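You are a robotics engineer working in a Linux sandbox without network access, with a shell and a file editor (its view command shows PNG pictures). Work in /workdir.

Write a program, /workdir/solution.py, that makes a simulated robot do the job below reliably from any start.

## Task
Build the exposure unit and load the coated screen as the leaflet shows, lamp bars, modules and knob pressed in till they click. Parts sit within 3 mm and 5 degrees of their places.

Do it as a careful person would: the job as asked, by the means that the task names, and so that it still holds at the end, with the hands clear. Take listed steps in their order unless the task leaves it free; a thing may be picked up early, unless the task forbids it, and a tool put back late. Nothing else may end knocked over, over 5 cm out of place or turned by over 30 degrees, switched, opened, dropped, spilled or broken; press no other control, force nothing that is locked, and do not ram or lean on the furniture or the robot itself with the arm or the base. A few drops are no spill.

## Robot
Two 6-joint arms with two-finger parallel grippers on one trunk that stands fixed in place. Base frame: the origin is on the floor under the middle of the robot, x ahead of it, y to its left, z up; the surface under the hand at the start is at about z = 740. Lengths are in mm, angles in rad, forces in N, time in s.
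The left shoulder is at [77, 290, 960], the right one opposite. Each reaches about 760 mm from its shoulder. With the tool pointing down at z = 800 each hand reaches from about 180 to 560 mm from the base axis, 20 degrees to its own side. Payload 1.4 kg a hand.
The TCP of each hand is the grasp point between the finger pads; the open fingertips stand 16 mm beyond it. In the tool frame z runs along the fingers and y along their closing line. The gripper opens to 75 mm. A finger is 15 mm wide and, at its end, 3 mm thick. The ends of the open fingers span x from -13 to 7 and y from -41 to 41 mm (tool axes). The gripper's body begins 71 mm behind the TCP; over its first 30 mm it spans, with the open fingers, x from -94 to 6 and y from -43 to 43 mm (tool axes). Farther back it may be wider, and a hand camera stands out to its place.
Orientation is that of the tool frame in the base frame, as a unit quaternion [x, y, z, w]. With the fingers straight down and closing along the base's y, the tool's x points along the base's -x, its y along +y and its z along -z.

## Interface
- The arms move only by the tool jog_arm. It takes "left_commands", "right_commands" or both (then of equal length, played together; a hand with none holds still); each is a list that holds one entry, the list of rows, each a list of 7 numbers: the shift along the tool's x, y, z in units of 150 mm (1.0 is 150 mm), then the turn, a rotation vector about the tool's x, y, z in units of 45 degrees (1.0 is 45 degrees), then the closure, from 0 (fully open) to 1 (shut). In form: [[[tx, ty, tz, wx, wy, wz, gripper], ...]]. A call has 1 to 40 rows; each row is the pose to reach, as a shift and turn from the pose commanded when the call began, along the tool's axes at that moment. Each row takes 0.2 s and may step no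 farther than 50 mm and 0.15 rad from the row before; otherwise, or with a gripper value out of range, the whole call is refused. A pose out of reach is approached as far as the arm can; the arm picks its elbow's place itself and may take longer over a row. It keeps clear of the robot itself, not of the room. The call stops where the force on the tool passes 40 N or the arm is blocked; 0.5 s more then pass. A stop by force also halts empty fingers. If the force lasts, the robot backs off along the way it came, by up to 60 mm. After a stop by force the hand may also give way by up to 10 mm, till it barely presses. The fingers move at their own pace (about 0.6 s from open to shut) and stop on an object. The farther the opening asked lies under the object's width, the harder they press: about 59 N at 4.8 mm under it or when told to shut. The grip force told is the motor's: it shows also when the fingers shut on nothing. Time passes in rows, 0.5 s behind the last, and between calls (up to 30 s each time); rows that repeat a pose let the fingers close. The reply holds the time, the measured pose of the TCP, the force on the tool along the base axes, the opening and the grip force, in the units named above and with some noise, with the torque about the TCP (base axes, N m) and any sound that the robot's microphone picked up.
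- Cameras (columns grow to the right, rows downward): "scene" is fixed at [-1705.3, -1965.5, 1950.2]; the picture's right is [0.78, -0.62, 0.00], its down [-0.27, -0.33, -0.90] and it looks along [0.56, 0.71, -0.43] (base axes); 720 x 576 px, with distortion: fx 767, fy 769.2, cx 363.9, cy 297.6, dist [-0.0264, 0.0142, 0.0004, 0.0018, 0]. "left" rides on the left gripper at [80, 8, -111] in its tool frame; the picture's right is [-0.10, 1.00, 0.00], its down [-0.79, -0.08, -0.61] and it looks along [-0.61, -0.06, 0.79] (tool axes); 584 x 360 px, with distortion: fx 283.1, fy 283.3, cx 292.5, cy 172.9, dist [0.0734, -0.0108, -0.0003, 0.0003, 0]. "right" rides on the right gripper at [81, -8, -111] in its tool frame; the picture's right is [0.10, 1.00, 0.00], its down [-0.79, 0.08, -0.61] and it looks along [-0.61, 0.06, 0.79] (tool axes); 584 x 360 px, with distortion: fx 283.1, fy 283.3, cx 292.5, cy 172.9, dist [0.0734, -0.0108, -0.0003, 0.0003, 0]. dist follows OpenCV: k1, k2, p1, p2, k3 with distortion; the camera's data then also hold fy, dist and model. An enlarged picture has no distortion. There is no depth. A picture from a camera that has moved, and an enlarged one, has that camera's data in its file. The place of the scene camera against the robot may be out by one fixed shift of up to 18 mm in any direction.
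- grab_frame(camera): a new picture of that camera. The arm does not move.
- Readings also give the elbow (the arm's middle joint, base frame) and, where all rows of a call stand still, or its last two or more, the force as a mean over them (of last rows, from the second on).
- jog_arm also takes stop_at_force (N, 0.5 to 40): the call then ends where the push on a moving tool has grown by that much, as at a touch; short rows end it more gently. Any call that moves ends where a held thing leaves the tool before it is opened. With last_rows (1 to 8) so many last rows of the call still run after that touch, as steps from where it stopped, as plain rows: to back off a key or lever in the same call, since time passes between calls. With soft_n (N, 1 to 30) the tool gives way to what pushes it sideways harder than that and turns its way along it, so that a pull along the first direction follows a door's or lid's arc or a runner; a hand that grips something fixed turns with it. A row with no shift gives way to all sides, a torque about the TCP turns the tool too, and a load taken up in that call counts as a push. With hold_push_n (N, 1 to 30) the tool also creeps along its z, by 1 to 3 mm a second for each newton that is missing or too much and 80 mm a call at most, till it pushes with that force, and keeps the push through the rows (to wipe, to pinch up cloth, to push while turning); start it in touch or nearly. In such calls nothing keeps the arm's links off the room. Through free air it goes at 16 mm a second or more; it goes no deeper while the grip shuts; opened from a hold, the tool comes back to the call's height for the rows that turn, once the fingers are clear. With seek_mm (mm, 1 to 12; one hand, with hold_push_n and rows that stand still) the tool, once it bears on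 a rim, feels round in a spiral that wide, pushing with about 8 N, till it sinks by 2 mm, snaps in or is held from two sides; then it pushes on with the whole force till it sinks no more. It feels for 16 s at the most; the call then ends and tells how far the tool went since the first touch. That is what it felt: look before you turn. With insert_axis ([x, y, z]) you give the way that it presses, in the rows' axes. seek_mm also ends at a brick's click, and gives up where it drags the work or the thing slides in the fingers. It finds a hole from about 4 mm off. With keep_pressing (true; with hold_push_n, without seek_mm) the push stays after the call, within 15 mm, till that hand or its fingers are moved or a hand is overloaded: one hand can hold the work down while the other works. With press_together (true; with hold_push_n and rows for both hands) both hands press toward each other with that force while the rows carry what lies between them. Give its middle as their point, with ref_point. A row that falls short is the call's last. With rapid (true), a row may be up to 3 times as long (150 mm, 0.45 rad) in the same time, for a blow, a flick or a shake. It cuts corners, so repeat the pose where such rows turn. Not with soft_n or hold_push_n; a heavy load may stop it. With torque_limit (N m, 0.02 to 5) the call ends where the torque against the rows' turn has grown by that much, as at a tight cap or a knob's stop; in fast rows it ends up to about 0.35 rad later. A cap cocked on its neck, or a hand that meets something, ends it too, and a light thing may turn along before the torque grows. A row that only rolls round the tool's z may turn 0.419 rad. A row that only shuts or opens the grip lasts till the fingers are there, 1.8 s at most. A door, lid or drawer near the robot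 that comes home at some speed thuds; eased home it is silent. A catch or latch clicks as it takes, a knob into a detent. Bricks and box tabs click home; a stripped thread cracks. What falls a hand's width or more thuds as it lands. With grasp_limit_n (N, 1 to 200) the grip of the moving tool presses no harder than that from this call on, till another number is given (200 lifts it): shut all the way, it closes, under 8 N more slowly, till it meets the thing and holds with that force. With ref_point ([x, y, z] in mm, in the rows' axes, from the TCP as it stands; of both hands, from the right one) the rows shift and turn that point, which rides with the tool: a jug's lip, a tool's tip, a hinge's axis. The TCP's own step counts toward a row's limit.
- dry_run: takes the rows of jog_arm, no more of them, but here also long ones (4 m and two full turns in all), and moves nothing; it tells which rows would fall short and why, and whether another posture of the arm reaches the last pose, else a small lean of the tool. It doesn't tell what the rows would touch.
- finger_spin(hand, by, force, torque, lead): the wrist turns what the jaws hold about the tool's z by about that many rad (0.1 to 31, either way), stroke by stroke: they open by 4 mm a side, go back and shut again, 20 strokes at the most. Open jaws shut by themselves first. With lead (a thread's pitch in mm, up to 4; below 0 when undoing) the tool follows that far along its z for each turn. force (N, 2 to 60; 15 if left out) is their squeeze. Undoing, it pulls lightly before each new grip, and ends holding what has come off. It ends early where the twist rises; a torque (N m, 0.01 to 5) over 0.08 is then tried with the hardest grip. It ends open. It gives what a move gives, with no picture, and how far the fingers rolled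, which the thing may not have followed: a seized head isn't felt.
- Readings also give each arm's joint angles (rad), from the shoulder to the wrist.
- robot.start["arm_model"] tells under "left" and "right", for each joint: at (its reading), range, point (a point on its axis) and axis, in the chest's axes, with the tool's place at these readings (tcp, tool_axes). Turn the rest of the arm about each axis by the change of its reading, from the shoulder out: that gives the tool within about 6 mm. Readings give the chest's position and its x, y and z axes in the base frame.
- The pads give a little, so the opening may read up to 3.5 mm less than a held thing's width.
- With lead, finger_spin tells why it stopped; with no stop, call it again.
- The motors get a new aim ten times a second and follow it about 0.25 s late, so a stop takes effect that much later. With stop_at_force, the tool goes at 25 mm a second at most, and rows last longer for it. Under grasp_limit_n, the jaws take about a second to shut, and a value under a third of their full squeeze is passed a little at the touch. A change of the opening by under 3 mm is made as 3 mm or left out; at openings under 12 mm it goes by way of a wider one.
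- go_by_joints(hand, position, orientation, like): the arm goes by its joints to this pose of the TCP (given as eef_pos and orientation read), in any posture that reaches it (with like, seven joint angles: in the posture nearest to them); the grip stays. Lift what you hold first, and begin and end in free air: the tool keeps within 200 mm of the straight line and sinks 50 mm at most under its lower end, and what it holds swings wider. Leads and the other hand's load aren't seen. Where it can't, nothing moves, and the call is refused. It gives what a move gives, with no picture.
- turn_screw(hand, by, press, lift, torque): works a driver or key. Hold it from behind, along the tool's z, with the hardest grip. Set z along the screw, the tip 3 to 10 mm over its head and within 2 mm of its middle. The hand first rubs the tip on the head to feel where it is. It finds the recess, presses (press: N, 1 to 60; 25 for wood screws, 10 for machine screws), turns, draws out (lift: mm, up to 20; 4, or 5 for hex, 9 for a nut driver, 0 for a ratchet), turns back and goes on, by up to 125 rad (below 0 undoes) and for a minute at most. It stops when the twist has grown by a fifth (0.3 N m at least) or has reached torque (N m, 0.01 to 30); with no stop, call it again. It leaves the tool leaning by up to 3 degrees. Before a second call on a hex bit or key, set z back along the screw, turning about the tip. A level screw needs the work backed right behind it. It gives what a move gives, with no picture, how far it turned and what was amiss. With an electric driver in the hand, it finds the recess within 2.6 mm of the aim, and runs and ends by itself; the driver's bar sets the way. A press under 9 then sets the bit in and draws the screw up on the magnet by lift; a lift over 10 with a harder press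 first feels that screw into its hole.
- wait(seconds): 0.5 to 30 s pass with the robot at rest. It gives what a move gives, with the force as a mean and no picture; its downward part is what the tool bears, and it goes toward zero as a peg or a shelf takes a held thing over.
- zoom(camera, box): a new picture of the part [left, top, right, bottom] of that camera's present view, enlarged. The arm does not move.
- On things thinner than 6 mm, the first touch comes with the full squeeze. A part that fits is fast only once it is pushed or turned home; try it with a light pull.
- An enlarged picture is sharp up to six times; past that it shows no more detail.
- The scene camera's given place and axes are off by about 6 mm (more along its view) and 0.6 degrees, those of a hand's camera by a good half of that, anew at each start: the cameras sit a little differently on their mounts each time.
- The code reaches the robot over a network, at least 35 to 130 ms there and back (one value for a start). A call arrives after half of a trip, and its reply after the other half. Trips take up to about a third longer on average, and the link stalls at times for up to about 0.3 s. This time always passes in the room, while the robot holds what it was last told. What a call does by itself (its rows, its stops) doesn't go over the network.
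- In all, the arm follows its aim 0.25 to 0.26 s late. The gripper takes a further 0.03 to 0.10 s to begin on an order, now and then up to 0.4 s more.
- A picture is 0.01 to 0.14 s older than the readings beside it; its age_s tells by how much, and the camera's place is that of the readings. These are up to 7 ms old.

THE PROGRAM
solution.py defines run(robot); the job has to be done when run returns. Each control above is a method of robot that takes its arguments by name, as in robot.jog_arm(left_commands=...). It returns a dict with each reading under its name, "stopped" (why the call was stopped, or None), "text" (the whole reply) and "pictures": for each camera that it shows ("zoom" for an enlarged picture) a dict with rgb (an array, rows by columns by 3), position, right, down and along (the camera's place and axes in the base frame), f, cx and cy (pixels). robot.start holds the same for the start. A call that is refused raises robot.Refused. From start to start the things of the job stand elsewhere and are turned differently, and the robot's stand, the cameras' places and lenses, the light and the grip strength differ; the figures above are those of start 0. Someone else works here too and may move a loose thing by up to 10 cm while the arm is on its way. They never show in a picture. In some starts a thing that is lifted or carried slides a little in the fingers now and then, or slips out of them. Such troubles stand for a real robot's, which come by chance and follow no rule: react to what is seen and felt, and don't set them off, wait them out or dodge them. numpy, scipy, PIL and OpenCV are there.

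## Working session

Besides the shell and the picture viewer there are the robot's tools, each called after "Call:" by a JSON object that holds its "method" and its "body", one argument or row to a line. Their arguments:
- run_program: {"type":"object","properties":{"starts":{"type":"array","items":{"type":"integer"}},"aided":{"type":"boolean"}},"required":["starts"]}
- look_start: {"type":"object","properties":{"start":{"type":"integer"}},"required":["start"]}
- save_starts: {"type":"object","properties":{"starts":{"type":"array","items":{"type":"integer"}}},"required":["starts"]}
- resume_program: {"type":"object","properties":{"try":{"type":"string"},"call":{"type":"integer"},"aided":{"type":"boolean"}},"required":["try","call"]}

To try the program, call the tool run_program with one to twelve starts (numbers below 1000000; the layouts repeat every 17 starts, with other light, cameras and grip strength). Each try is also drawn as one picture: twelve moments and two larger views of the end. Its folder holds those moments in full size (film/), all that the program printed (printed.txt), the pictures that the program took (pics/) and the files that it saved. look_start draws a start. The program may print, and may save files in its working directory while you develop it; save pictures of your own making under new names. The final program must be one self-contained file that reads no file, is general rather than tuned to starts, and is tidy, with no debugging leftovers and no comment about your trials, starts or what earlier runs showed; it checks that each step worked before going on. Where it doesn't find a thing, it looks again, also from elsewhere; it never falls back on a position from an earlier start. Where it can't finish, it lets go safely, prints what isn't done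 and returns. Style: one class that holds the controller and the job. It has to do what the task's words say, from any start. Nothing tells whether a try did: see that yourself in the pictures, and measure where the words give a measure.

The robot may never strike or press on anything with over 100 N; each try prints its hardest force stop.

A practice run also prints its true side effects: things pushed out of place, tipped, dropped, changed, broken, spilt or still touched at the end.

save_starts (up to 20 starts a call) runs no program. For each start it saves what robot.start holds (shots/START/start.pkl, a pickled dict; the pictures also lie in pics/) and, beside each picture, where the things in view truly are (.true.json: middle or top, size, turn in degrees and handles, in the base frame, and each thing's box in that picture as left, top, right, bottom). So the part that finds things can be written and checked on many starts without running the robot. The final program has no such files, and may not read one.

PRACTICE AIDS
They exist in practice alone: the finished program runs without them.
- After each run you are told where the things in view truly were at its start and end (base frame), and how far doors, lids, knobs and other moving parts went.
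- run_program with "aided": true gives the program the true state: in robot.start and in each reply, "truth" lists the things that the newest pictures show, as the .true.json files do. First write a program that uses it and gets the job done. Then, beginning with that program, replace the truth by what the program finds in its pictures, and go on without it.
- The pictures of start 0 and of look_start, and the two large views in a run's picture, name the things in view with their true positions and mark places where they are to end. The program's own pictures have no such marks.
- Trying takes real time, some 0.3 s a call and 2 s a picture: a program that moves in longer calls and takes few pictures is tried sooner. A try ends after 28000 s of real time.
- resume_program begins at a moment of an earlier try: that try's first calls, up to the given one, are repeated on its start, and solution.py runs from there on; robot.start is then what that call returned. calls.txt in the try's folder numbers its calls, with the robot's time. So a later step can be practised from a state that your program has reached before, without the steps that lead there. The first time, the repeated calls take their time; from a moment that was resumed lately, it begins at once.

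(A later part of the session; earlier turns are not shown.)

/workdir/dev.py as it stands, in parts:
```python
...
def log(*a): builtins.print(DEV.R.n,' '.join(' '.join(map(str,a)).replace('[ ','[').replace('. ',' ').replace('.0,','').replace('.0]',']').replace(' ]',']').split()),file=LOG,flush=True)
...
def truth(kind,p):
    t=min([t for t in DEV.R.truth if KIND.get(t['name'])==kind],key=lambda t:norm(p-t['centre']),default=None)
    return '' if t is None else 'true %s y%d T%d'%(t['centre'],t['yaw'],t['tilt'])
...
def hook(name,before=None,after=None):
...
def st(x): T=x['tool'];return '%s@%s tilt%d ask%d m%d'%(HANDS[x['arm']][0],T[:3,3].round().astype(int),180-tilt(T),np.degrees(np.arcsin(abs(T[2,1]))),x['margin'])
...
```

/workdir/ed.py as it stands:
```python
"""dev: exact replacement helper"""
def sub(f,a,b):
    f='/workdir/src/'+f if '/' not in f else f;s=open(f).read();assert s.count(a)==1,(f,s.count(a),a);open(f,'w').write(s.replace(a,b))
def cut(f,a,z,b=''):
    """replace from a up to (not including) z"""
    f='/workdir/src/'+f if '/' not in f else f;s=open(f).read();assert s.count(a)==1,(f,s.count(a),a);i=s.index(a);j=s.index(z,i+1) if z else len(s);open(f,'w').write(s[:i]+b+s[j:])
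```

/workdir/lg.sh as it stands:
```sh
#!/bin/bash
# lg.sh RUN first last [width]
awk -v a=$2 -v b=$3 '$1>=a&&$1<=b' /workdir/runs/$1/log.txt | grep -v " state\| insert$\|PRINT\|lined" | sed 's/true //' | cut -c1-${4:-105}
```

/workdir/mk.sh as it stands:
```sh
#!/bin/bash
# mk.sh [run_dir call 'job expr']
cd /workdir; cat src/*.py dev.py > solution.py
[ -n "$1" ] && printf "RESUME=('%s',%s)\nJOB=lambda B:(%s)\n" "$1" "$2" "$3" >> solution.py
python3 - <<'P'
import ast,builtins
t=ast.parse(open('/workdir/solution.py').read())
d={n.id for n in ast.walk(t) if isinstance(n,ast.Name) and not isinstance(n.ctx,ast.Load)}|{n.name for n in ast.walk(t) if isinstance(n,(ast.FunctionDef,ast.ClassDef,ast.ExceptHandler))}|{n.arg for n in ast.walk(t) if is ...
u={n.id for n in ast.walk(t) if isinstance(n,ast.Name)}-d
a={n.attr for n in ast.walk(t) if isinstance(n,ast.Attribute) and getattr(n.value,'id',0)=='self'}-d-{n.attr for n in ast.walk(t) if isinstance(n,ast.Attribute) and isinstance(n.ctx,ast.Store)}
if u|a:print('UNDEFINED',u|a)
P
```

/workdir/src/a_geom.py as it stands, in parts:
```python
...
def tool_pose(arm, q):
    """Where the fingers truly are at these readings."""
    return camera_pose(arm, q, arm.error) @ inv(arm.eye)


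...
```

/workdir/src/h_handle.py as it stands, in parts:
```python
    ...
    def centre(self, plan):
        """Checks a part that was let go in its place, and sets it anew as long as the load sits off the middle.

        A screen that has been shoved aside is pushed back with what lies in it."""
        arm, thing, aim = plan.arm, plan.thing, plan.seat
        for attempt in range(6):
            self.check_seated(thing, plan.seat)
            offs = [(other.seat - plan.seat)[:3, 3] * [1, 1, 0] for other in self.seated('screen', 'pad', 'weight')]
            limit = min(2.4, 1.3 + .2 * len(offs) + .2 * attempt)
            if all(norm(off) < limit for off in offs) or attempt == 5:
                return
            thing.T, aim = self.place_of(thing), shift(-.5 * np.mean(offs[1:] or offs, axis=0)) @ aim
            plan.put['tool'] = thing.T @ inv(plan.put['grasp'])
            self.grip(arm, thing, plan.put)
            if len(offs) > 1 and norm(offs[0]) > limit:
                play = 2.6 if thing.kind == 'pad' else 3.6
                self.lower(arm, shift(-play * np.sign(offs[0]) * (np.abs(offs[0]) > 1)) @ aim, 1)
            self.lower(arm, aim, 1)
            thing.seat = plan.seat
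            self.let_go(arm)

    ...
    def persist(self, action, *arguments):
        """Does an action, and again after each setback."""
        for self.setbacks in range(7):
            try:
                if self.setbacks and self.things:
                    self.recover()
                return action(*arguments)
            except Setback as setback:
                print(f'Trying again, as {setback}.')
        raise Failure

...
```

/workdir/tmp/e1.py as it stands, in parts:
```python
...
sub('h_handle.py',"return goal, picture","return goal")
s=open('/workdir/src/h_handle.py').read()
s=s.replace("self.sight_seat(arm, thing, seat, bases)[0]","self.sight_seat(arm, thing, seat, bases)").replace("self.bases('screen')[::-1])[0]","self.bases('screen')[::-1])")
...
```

```bash
cd /workdir && cat >> dev.py <<'E'
hook('set_opening',None,lambda s,r,arm,o,*a:o or log('shut w',arm.width,'want',getattr(DEV,'want',0),'at',tool_pose(arm,arm.q)[:3,3].round(1),'truth',truth(DEV.kind,tool_pose(arm,arm.q)[:3,3]) if hasattr(DEV,'kind') else ''))
hook('grip',lambda s,arm,t,st:(setattr(DEV,'want',round(float(st['width']),1)),setattr(DEV,'kind',t.kind)))
E
./mk.sh 030_start67 654 "B.persist(B.fit_one,*FITTING[4])"; grep -n "FITTING\|LOADING" src/b_shapes.py | head; sed -n '/^def grasps/,/^def [a-f,h-z]/p' src/c_vision.py; grep -n "switch" src/*.py
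```

```text
221:FITTING = [('bar', BAR_PLACES), *[(kind, [(*SOCKETS.get(kind, SHAFT)[:2], DECK)])
223:LOADING = [(kind, [(-40, 0, z)]) for kind, z in (('pane', PANE), ('screen', 70.8), ('pad', 72.3), ('weight', 93.6))]
def grasps(kind):
    """Tool poses in a part's frame; those that differ only by the part's symmetry share a family."""
    part, rows = PARTS[kind], []
    for axis, width, point in part.grips:
        turns = {'x': [rz(90)], 'y': [rz(0)], 'z': [rx(90)], 'any': rz(np.arange(0, 180, 15))}[axis]
        flaw = .04 * norm(point - SHAPES[kind].centre)
        for R in (R @ rz(flip) @ DOWN for R in turns for flip in (0, 180)[:1 + any(point[:2])]):
            # The screen is held near a corner, so that the camera sees past it.
            middle = point + R @ X * (np.abs(R @ X) @ SHAPES[kind].size / 2 - 42) * (kind == 'screen')
            rows += [(pose(R @ ry(lean), middle) @ shift(-PADS - back * Z), width, flaw + back / 3)
                     for lean in np.arange(-180, 180, 7.5) for back in (0, 2.5)[:1 + int(kind == 'post')]]
    T, width, flaw = map(np.array, zip(*rows))
    twins = pose(rz(np.arange(0, 360, part.period or 7.5)))
    family = np.tile(np.arange(len(rows)), len(twins))
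    return Record(T=np.concatenate(twins[:, None] @ T), family=family, width=width[family],
                  flaw=(flaw - flaw.min())[family])


def least(values, index, size):
src/b_shapes.py:102:SOCKETS = {'switch': (82.2, -62, 24, 24), 'fan': (100.2, 12, 40, 40), 'driver': (100.2, 68, 50, 30)}
src/b_shapes.py:169:    'switch': shape(box(0, 0, 24, 24, 0, 20, 'red', 1.1), cylinder(0, 0, 7.9, 20, 22.6, 'plain', .1)),
src/b_shapes.py:214:    'switch': traits([RED], 90, 5.5, across('y', 24, 11, 14.5, 18), 1, [rx(90)], True),
src/b_shapes.py:222:                                  for kind in ('fan', 'driver', 'knob', 'switch')], ('post', POST_PLACES)]
src/e_find.py:69:        doubt = max(0, .6 - found.colour) + .015 * (1 - found.T[2, 2]) + .2 * (kind in ('bar', 'switch') and found.T[2, 2] < -.7)
```

Call:
{"method": "resume_program", "body": {
  "try": "030_start67",
  "call": 654,
  "aided": true
}}

```text
start 67: the program ran to its end; ended at 1222 s after 45 calls; force stops 0; side effects: none; picture: runs/031_start67/film.png
truly, at the start (base frame, mm): exposure unit case middle [542.0, 5.0, 759.0], turned -86.0 degrees; corner post middle [500.0, 268.0, 780.0], turned 70.0 degrees; corner post middle [419.0, 209.0, 780.0], turned -71.0 degrees; corner post middle [488.0, 229.0, 780.0], turned -56.0 degrees; corner post middle [542.0, 285.0, 780.0], turned 87.0 degrees; framed glass pane middle [615.0, 401.0, 755.0], turned -11.0 degrees; coated screen middle [398.0, 394.0, 758.0], turned 166.0 degrees; pressure pad middle [605.0, -235.0, 780.0], turned -89.0 degrees; ring weight middle [449.0, -384.0, 760.0], turned -53.0 degrees; lamp bar middle [520.0, -237.0, 757.0], turned -89.0 degrees; lamp bar middle [476.0, -238.0, 757.0], turned -89.0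 degrees; lamp bar middle [432.0, -238.0, 757.0], turned -89.0 degrees; lamp bar middle [333.0, -210.0, 757.0], turned -130.0 degrees; lamp driver middle [561.0, -345.0, 764.0], turned 44.0 degrees; cooling fan middle [684.0, -422.0, 753.0], turned -49.0 degrees; switch module middle [579.0, -439.0, 752.0], turned 169.0 degrees
truly, at the end (base frame, mm): exposure unit case middle [400.0, 9.0, 759.0], turned -86.0 degrees; corner post middle [500.0, 268.0, 780.0], turned 70.0 degrees; corner post middle [419.0, 209.0, 780.0], turned -71.0 degrees; corner post middle [488.0, 229.0, 780.0], turned -56.0 degrees; framed glass pane middle [615.0, 401.0, 755.0], turned -11.0 degrees; coated screen middle [398.0, 394.0, 758.0], turned 166.0 degrees; pressure pad middle [605.0, -235.0, 780.0], turned -89.0 degrees; ring weight middle [449.0, -384.0, 760.0], turned -53.0 degrees; lamp bar middle [451.0, 53.0, 760.0], turned -85.0 degrees; lamp bar middle [415.0, 50.0, 760.0], turned -85.0 degrees; lamp bar middle [343.0, 44.0, 760.0], turned -86.0 degrees; lamp bar middle [379.0, 47.0, 760.0], turned -85.0 degrees; lamp driver middle [475.0, -86.0, 781.0], turned 94.0 degrees; cooling fan middle [420.0, -90.0, 775.0], turned -176.0 degrees; switch module middle [385.0, -209.0, 760.0], turned -62.0 degrees; timer knob middle [347.0, -118.0, 776.0], turned 37.0 degrees
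```

```bash
cd /workdir && ./lg.sh 031_start67 0 1000 200; sed -n '/^STRAIGHT/,/^def grasps/p;/^def least/,$p' src/c_vision.py | head -60; sed -n '/def stances/,$p' src/g_plan.py
```

```text
654 plan switch 16.9 r@[582 -443 760] tilt40 ask1 m18 -> r@[361 -359 769] tilt40 ask0 m8 STAGE
657 refit switch 1.00 n77 [-0.8 2.2 0.3 -0 0.1 0.3]
657 correct [-2.4 1.3 -2.2 0.4 0.3 0.3]
661 shut w 28.6 want 24.0 at [580.5 -440.4 758.4] truth [578 -437 752] y168 T90
661 SETBACK in grip the fingers did not get the switch
662 bear 0 [580.56 -439.28 758.77] F [-1 2 0]
667 case [404.5 7.8 740] y-85.6 T0.0 [400 9 759] y-86 T0
667 find_again
674 inspect switch 0.97 [583.3 -435.6 752.7] y-11.3 T90.0 [578 -437 752] y168 T90
674 plan switch 17.7 r@[579 -446 760] tilt33 ask4 m18 -> r@[382 -213 775] tilt48 ask0 m8 STAGE
678 refit switch 0.94 n67 [1.2 0.8 0.4 -0.1 -0.3 0.1]
678 correct [-0.3 0.5 -2.4 0.4 -0 -0.1]
682 shut w 24.1 want 24.0 at [579.6 -443.9 763.1] truth [581 -434 753] y152 T89
683 grasp1 0.71 n37 [2.7 -0.6 1.8 0.4 -0.2 -2.1]
683 picked switch w 24.1 sag [1.4 1.4 2.1 -0 -0.5 0.2]
685 set_down
693 find_again
699 inspect switch 0.99 [389.9 -209.2 760.4] y28.1 T0.1 [385 -209 760] y-62 T0
699 end; cpu 13
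STRAIGHT = [(np.eye(3), 16, 0), (np.eye(3), 8, 1.5)]
# How the hand may stand against a grasp: its turn, how much wider than the part it opens, and the cost.
# A small part turns square as the fingers shut on it, and one let go on an edge drops onto its face.
ASKEW = [(rx(a) @ rz(b), 18, 2 + (abs(a) + abs(b)) / 8) for a in (-16, 0, 16) for b in (-18, 0, 18) if a or b]
TIPPED = [(ry(a), 8, abs(a) / 8) for a in (-24, -12, 12, 24)]
NARROW = [(np.eye(3), 3, 4)]
STANCE = np.dtype([('arm', int), ('spot', int), ('family', int), ('tool', float, (4, 4)), ('grasp', float, (4, 4)),
                   ('width', float), ('margin', float), ('sight', float), ('cost', float)])


def grasps(kind):
def least(values, index, size):
    """The least value under each index."""
    result = np.full(size, np.inf)
    np.minimum.at(result, index, values)
    return result


def way_in(T):
    """The direction nearest to straight down in which open fingers slide past what is between them."""
    return unit(T[..., 2, 1:2] * T[..., :3, 1] - Z)
    def stances(self, kind, lie, spots, leans, obstacles):
        """Every way for a hand to hold a part that lies so, moved to each of the spots, with its cost."""
        model, ways, rows, spare = SHAPES[kind], grasps(kind), [], len(spots) > 1
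        for R, margin, penalty in leans:
            T = lie @ ways.T @ about(PADS, R)
            askance = np.abs((lie @ ways.T)[:, 2, 1])
            chosen = np.flatnonzero((T[:, 2, 2] < -.45) & ((askance < askance.min() + .02) | (PARTS[kind].period > 0)
                                                           | (len(spots) == 1) & (askance < .5)))
            T = T[chosen]
            if leans is TIPPED:
                T[:, 2, 3] -= apply(T @ inv(ways.T[chosen]), model.corners)[..., 2].min(1)
            if len(spots) > 1:
                above = np.hstack([fingers_at(T, ways.width[chosen]), apply(T, BULK)])[..., 2].min(1) > 0
                T, chosen = T[above], chosen[above]
            for number, arm in enumerate(self.arms.values()):
                for first in range(0, len(spots), 20):
                    poses = spots[first:first + 20, None] @ T
                    leeway = np.min([self.leeway(arm, readings_for(arm, shift(-up * way_in(poses)) @ poses)) for up in (0, 45)], axis=0)
                    spot, way = np.nonzero(leeway > .04 + .04 * spare)
                    poses, leeway, way = poses[spot, way], leeway[spot, way], chosen[way]
                    fingers = np.hstack([fingers_at(poses, ways.width[way] + extra) for extra in (0, margin)])
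                    room, bulk = headroom(obstacles.near, fingers), self.clearance(arm, poses, obstacles.far)
                    row = np.zeros(len(way), STANCE)
                    row['sight'] = sight = unit(apply(poses, arm.eye[:3, 3]) - apply(poses, PADS))[:, 2]
                    row['arm'], row['spot'], row['family'] = number, first + spot, 2 * ways.family[way] + number
                    row['tool'], row['grasp'], row['width'], row['margin'] = poses, inv(ways.T[way]), ways.width[way], margin
                    row['cost'] = (penalty + ways.flaw[way] + 5 * (1 + poses[:, 2, 2]) + 2 * (1 - sight) + 3 * askance[way] ** 2
                                   + 6 * np.maximum(0, .3 - leeway) + np.maximum(0, 1 - bulk / 20)
                                   + np.clip(1 - headroom(obstacles.wide, fingers), 0, 1.5) + .4 * np.maximum(0, 3 - room))
                    rows.append(row[(room > .3) & (bulk > 5 * spare)])
        return np.concatenate([np.zeros(0, STANCE), *rows])

    def free_spots(self, kind, lie, heights):
        """Moves that take a part lying at the origin to level, free places."""
        high, low, (near, far) = widened(heights, 14), -widened(-heights, 14), self.bench()
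        period = PARTS[kind].period if lie[2, 2] > .9 else 360
        points = lattice(np.arange(near[0] + 15, far[0] - 100, 12), np.arange(near[1] + 20, far[1] - 20, 12), [0])
        points[:, 2] = heights[map_index(points)]
        points = points[(points[:, 2] < TABLE + MAT + 1) & (high - low < 1)[map_index(points)]]
        spots = np.concatenate([np.zeros((0, 4, 4)), *pose(rz(np.arange(0, period or 1, 15)), points[:, None])])
        footprint = apply(spots @ lie, SHAPES[kind].edges['point'][::7])
        under = map_index(footprint)
        spots = spots[(high[under].max(1) - low[under].min(1) < 1) & (footprint[..., 0].min(1) > near[0] - 10)]
        return self.chance.permutation(spots)[:300 if period else 60]

    def plan(self, thing, seats, keep_free, detours):
        """The next pick and put on the cheapest way to one of the seats or, without seats, to a free place.

        With detours, a part that no one grasp serves at both ends is set down in between and taken anew."""
        kind, here, size = thing.kind, np.eye(4)[None], 2 * grasps(thing.kind).family.max() + 2
        obstacles, small = self.obstacles(thing), SHAPES[kind].size[1] < 45
        around = Record(near=obstacles.near, wide=obstacles.wide, far=self.obstacles().far)
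        picks = self.stances(kind, thing.T, here, STRAIGHT + ASKEW * int(norm(SHAPES[kind].size) < 66), around)
        picks['cost'] += 2 * self.setbacks * self.chance.random(len(picks))
        puts, ends = np.zeros(0, STANCE), []
        for seat in seats:
            puts = np.r_[puts, self.stances(kind, self.case.T @ seat, here, [(np.eye(3), 8, 0)], obstacles)]
            ends += [seat] * (len(puts) - len(ends))
        puts['cost'] = (2 * puts['cost'] + (10 if small else 35) * np.maximum(0, .68 - puts['sight'])
                        + 40 * np.maximum(0, .74 + puts['tool'][:, 2, 2]))
        if kind in ('pad', 'weight'):
            # Only from over a corner does the camera see sides of the pane that run both ways.
            puts['cost'] += 8 * np.maximum(0, np.abs(np.cos(2 * DEG * heading((inv(self.case.T) @ puts['tool'])[:, :3, 1]))) - .55)

        def totals(stances):
            return stances['cost'] + least(puts['cost'], puts['family'], size)[stances['family']]

        if detours:
            heights = np.maximum(obstacles.heights, height_map(keep_free))
            for R in [np.eye(3), rx(90)][:1 + (small and thing.T[2, 2] < .7)]:
                lie = resting(SHAPES[kind], R)
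                spots = self.free_spots(kind, lie, heights)
                level = self.stances(kind, lie, spots, STRAIGHT[:1], obstacles)
                onward = least(totals(level) if seats else level['cost'], level['spot'], len(spots))
                if kind == 'bar' and thing.T[2, 2] < .7:
                    level = np.concatenate([level, *(self.stances(kind, shift(1.5 * Z) @ resting(SHAPES[kind], rx(tip) @ R),
                                                                  spots, NARROW, obstacles) for tip in (-32, 32))])
                elif small and kind != 'post' and thing.T[2, 2] < .7:
                    level = np.r_[level, self.stances(kind, lie, spots, TIPPED, obstacles)]
                level['cost'] += onward[level['spot']] + 3.5
                puts = np.r_[puts, level]
        if not np.isfinite(totals(picks)).any():
            return Record(thing=thing, cost=np.inf)
        pick = picks[totals(picks).argmin()]
        best = np.where(puts['family'] == pick['family'], puts['cost'], np.inf).argmin()
        pick['grasp'] = puts[best]['grasp']
        return Record(thing=thing, cost=totals(picks).min(), arm=self.arms[HANDS[pick['arm']]], pick=pick, put=puts[best],
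                      seat=ends[best] if best < len(ends) else None)

    def choose(self, things, seats, keep_free):
        """The plan for the handiest of some parts."""
        plans = sorted((self.plan(thing, seats, keep_free, False) for thing in things), key=lambda plan: plan.cost)
        for plan in plans:
            if plan.cost > 7:
                plan = self.plan(plan.thing, seats, keep_free, True)
            if np.isfinite(plan.cost):
                return plan
        raise Setback(f'there is no way to take the {things[0].kind}')
```

```bash
cd /workdir && python3 - <<'E'
from ed import *
sub('src/h_handle.py',"""            limit = min(2.4, 1.3 + .2 * len(offs) + .2 * attempt)
            if all(norm(off) < limit for off in offs) or attempt == 5:
                return
""","""            limits = np.minimum(2.3, np.array([1.9, 1.8, 1.4][3 - len(offs):]) + .15 * attempt)
            if all(norm(off) < limit for off, limit in zip(offs, limits)) or attempt == 5:
                return
""")
sub('src/h_handle.py',"norm(offs[0]) > limit:","norm(offs[0]) > limits[0]:")
sub('src/h_handle.py',"for self.setbacks in range(7):","for self.setbacks in range(10):")
E
grep -n "setbacks" src/*.py | cut -c1-170; cat src/d_core.py
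```

```text
src/d_core.py:22:        self.setbacks = 0
src/f_move.py:169:            bearing, lean = (bearing, reach / 30 - 8) + self.chance.uniform(-3, 3, 2) * self.setbacks
src/g_plan.py:147:        picks['cost'] += 2 * self.setbacks * self.chance.random(len(picks))
src/h_handle.py:360:        for self.setbacks in range(10):
src/h_handle.py:362:                if self.setbacks and self.things:
class Setback(Exception):
    """A step did not work as meant."""


class Failure(Exception):
    """A step did not work however often it was tried."""


class ExposureUnitBuilder:
    """Controller and job."""

    def __init__(self, robot):
        self.robot = robot
        self.arms = {}
        start = robot.start
        for hand in HANDS:
            self.arms[hand] = Record(name=hand, links=read_links(start['arm_model'][hand], start['chest position']),
                                     error=ERROR_MEAN.copy(), calibrated=False, astray=False, held=None, grasp=None,
                                     source=None, point=PADS, wall=720)
        self.chance = np.random.default_rng(0)
        self.clicked = False
        self.setbacks = 0
        self.loading = False
        self.case = None
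        self.unchecked = None
        self.things = []
        self.fixtures = []
        self.take_readings(start)
        for hand, arm in self.arms.items():
            camera = start['pictures'][hand]
            axes = Rotation.from_matrix(np.array([camera['right'], camera['down'], camera['along']]).T).as_matrix()
            self.rebase(arm)
            arm.mount = arm.eye = inv(arm.command) @ pose(axes, camera['position'])
            arm.opening = arm.width
            arm.lens = Record(size=np.array(np.shape(camera['rgb'])[1::-1]), focal=camera['f'],
                              centre=np.array([camera['cx'], camera['cy']]))

    # ------------------------------------------------------------ readings and pictures

    def call(self, control, **arguments):
        try:
            reply = getattr(self.robot, control)(**arguments)
        except self.robot.Refused as refusal:
            raise Setback(f'{control} was refused: {refusal}') from refusal
        for sound in re.findall(r'\b(click|snap|pop)', reply['text']):
            self.clicked = sound != 'pop'
        return reply

    def take_readings(self, reply):
        for hand, arm in self.arms.items():
            arm.angles = list(reply[hand + '_joint angles'])
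            arm.q = (np.array(arm.angles)[arm.links.used] - arm.links.zero) * arm.links.signs
            arm.width = reply[hand + '_width']

    @staticmethod
    def rebase(arm):
        """Takes the measured pose as the commanded one, as the robot does at the start and after a stop."""
        arm.command, arm.aim, arm.trim, arm.push = forward(arm.links, arm.q), arm.q, np.zeros(6), np.zeros(3)

    def snap(self, arm, point=None, radius=0):
        """A picture of the whole view, or enlarged on a ball round a point."""
        middle = half = arm.lens.size / 2
        if point is not None:
            seen = apply(inv(camera_pose(arm, arm.q, arm.error)), point)
            half = half * np.clip(arm.lens.focal * radius * norm(seen) / max(seen[2], 30) ** 2 / half[1], .2, 1)
            middle = np.clip(project(arm.lens, seen), half, arm.lens.size - half)
        reply = self.call('zoom', camera=arm.name, box=np.r_[middle - half, middle + half].round().astype(int).tolist())
        return self.develop(arm, reply['pictures']['zoom'])

    def develop(self, arm, data):
        """A picture with its camera's true pose and a mask over the hand."""
        rgb = np.asarray(data['rgb'])
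        picture = Record(arm=arm, rgb=rgb, image=cv2.GaussianBlur(rgb.astype(np.float32), (0, 0), .8),
                         focal=data['f'], centre=np.array([data['cx'], data['cy']]) - .5, width=arm.width, q=arm.q)
        return self.register(picture)

    @staticmethod
    def register(picture):
        arm = picture.arm
        picture.T = camera_pose(arm, picture.q, arm.error)
        picture.frame = np.ones(picture.image.shape[:2], np.uint8)
        picture.frame[4:-4, 4:-4] = 0
        picture.frame[max(0, int(picture.centre[1] + .3 * picture.focal)):] = 1
        picture.mask = picture.frame.copy()
        for s in (-1, 1):
            for half in FINGER_HALVES:
                corners = apply(inv(arm.eye), (half + picture.width / 2 * Y) * [1, s, 1])
                cover(picture.mask, picture, corners, 1.3 if arm.calibrated else 7)
        return picture

    # ------------------------------------------------------------ calibration

    def sight_case(self, picture, guess=None, doubt=8):
        """Fits the case to one picture, anywhere or within doubt degrees of a guess; notes it in the picture."""
        if guess is None:
            turns, region = pose(rz(np.arange(0, 360, 5))), np.array([[250, -250], [720, 450]])
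        else:
            turns = pose(rz(heading(guess[:3, 0]) + np.arange(-doubt, doubt + 1, 4)))
            region = guess[:2, 3] + (64 + 2 * doubt) * np.array([[-1], [1]])
        seated = [thing for thing in self.things if thing.seat is not None]
        model, (x, _, z) = (SHAPES['pane'], LOADING[0][1][0]) if self.loading else (shape(*case_body()), np.zeros(3))
        lowered = Record(**{**vars(picture), 'T': shift(-z * Z) @ picture.T})
        prior = stiffness(30, 30, 3, .7, .7, 10) if seated else stiffness(30, 30, 30, 6, 6, 10)

        def trial(T, *coarse):
            hiders = [(SHAPES[thing.kind], inv(T @ thing.seat) @ picture.T) for thing in seated]
            found = fit([(picture, hiders, inv(picture.T))], SHAPES['unit' if self.loading else 'case'], T, prior,
                        (*coarse, 3, 2, 1.2, .7, .4), levelled(T, TABLE))
            return [found] * bool(found.score > (.62 if seated else .75) and found.share > (.12 if seated else .28))

        fits = trial(guess, 5) if seated and guess is not None else []
        for _, T in scan(lowered, picture.mask, model, turns, region, 6)[:3]:
            if seated or not fits:
                fits += trial(levelled(T @ shift(-x * X), TABLE), 10, 7, 5)
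        # The frames of the load lie so close together that a fit may take one for the other.
        for _ in range(2 * bool(self.loading and fits)):
            T = levelled(max(fits, key=lambda found: found.merit).T, TABLE)
            fits += [found for move in lattice([-11, 0, 11], [-11, 0, 11], [0]) for found in trial(T @ shift(move))]
        best = max(fits, key=lambda found: found.merit, default=None)
        picture.sighting = best and Record(T=inv(picture.T) @ best.T, information=best.information)
        return best and best.T

    def solve_arms(self, pictures):
        """Finds the errors of both arms that make all sightings agree on one case, flat on the table."""
        groups, centre, count = [], SHAPES['case'].centre, len(ERROR_MEAN)
        noise = np.linalg.inv(stiffness(.6, .6, .4, .07, .07, .12))
        for arm in self.arms.values():
            own = [picture for picture in pictures if picture.arm is arm and picture.sighting]
            if own:
                spread = np.linalg.inv([picture.sighting.information for picture in own]) + noise
                groups.append((arm, np.array([picture.q for picture in own]),
                               np.array([picture.sighting.T for picture in own]),
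                               np.linalg.inv(np.linalg.cholesky(spread))))
                rough = own[-1].T @ own[-1].sighting.T

        def misfit(x):
            case, terms = pose(rz(x[2]), (x[0], x[1], TABLE)), [x[3:]]
            for (arm, q, seen, weight), error in zip(groups, x[3:].reshape(-1, count)):
                T = camera_pose(arm, q, ERROR_MEAN + ERROR_SPREAD * error) @ seen
                off = np.c_[apply(T, centre) - apply(case, centre), rotvec(T[:, :3, :3] @ case[:3, :3].T)]
                off = (weight @ off[..., None])[..., 0]
                terms.append((off / (1 + (off ** 2).sum(1, keepdims=True) / 30) ** .35).ravel())
            return np.concatenate(terms)

        x = least_squares(misfit, np.r_[rough[:2, 3], heading(rough[:3, 0]), np.zeros(count * len(groups))]).x
        for group, error in zip(groups, x[3:].reshape(-1, count)):
            group[0].error = ERROR_MEAN + ERROR_SPREAD * error
        self.case = Record(kind='case', T=pose(rz(x[2]), (x[0], x[1], TABLE)), seat=None)
        for picture in pictures:
            self.register(picture)

    def solve_eye(self, arm, pictures):
        """Finds the camera's place on the hand from the outline of the open fingers."""
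        views = [(Record(**{**vars(picture), 'mask': picture.frame}), [], inv(arm.mount))
                 for picture in pictures if picture.arm is arm and picture.width > 72]
        model, prior = open_fingers(), stiffness(4, 3, 5, .3, .3, .3)
        fits = [fit(views, model, shift(guess), prior, (4, 3, 2, 1, .6, .4), np.eye(4))
                for guess in ((0, 0, 0), (-6, 0, 8), (6, 0, -8), (0, 5, 0), (0, -5, 0))]
        best = max(fits, key=lambda found: found.merit)
        if best.score < .6:
            raise Setback(f'the {arm.name} camera does not show its fingers clearly')
        arm.eye, arm.calibrated = inv(best.T) @ arm.mount, True
```

```bash
cd /workdir && sed -n 1,40p src/a_geom.py; grep -n "#" src/*.py | cut -c1-190; awk 'length>135' src/*.py | wc -l; cat src/*.py > solution.py; python3 -c "import solution"; python3 -m pyflakes solution.py 2>&1 | head; ls runs/030_start67 | head -20
```

```text
"""Builds the exposure unit and loads the coated screen.

The hand cameras find the parts by matching edge models. Each arm is calibrated against the case, every part is
measured again in the fingers and steered to its place by sight, and each step is checked before the next.
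Lengths are in mm; a pose is a 4 x 4 matrix; a part's origin is the middle of its underside.
"""
import re
from types import SimpleNamespace as Record

import cv2
import numpy as np
from numpy.lib.stride_tricks import sliding_window_view
from numpy.linalg import norm
from scipy.optimize import least_squares
from scipy.spatial import ConvexHull
from scipy.spatial.transform import Rotation

HANDS = ('left', 'right')
SIDE = {'left': 1, 'right': -1}
TABLE = 740.0
MAT = 9.0
DEG = np.pi / 180
X, Y, Z = np.eye(3)
DOWN = np.diag([-1.0, 1.0, -1.0])


# ---------------------------------------------------------------- poses

def unit(v):
    return v / (norm(v, axis=-1, keepdims=True) + 1e-12)


def turn(axis, angle):
    """Rotation matrices about coordinate axis 0, 1 or 2."""
    angle = np.asarray(angle, float)
    i, j = (axis + 1) % 3, (axis + 2) % 3
    R = np.zeros(angle.shape + (3, 3))
    R[..., axis, axis] = 1
    R[..., i, i] = R[..., j, j] = np.cos(angle)
    R[..., j, i] = np.sin(angle)
src/a_geom.py:27:# ---------------------------------------------------------------- poses
src/a_geom.py:117:# ---------------------------------------------------------------- arm kinematics
src/a_geom.py:163:# How far each joint trails its command through friction (rad), and how far it yields (rad per N mm).
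src/a_geom.py:174:# What parts an arm from its readings: base shift and tilt, joint offsets, wrist sag, camera shift and turn.
src/b_shapes.py:1:# ---------------------------------------------------------------- edge models
src/b_shapes.py:3:# Weights on log RGB whose sum is greater inside a material than beside it; zeros accept any contrast.
src/b_shapes.py:141:# A finger in the tool's frame, y from its pad: the line that the camera sees, and two convex halves.
src/b_shapes.py:184:# Ranges of brightness, red over green and blue over green, in logs and against the mats' colour.
src/b_shapes.py:220:# The leaflet's steps: a kind of part and its places in the case's frame.
src/c_vision.py:1:# ---------------------------------------------------------------- matching models to pictures
src/c_vision.py:183:# ---------------------------------------------------------------- height maps
src/c_vision.py:240:# ---------------------------------------------------------------- grasps
src/c_vision.py:244:# How the hand may stand against a grasp: its turn, how much wider than the part it opens, and the cost.
src/c_vision.py:245:# A small part turns square as the fingers shut on it, and one let go on an edge drops onto its face.
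src/c_vision.py:260:            # The screen is held near a corner, so that the camera sees past it.
src/d_core.py:38:    # ------------------------------------------------------------ readings and pictures
src/d_core.py:91:    # ------------------------------------------------------------ calibration
src/d_core.py:115:        # The frames of the load lie so close together that a fit may take one for the other.
src/e_find.py:1:    # ------------------------------------------------------------ finding things
src/f_move.py:1:    # ------------------------------------------------------------ moving
src/f_move.py:147:    # ------------------------------------------------------------ first look round
src/g_plan.py:1:    # ------------------------------------------------------------ taking stock
src/g_plan.py:92:    # ------------------------------------------------------------ planning
src/g_plan.py:155:            # Only from over a corner does the camera see sides of the pane that run both ways.
src/h_handle.py:1:    # ------------------------------------------------------------ handling parts
src/h_handle.py:268:    # ------------------------------------------------------------ moving the case
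src/h_handle.py:335:    # ------------------------------------------------------------ the job
2
python3.13: No module named pyflakes
calls.txt
dev.pkl
film
film.png
log.txt
pics
printed.txt
solution.py
```

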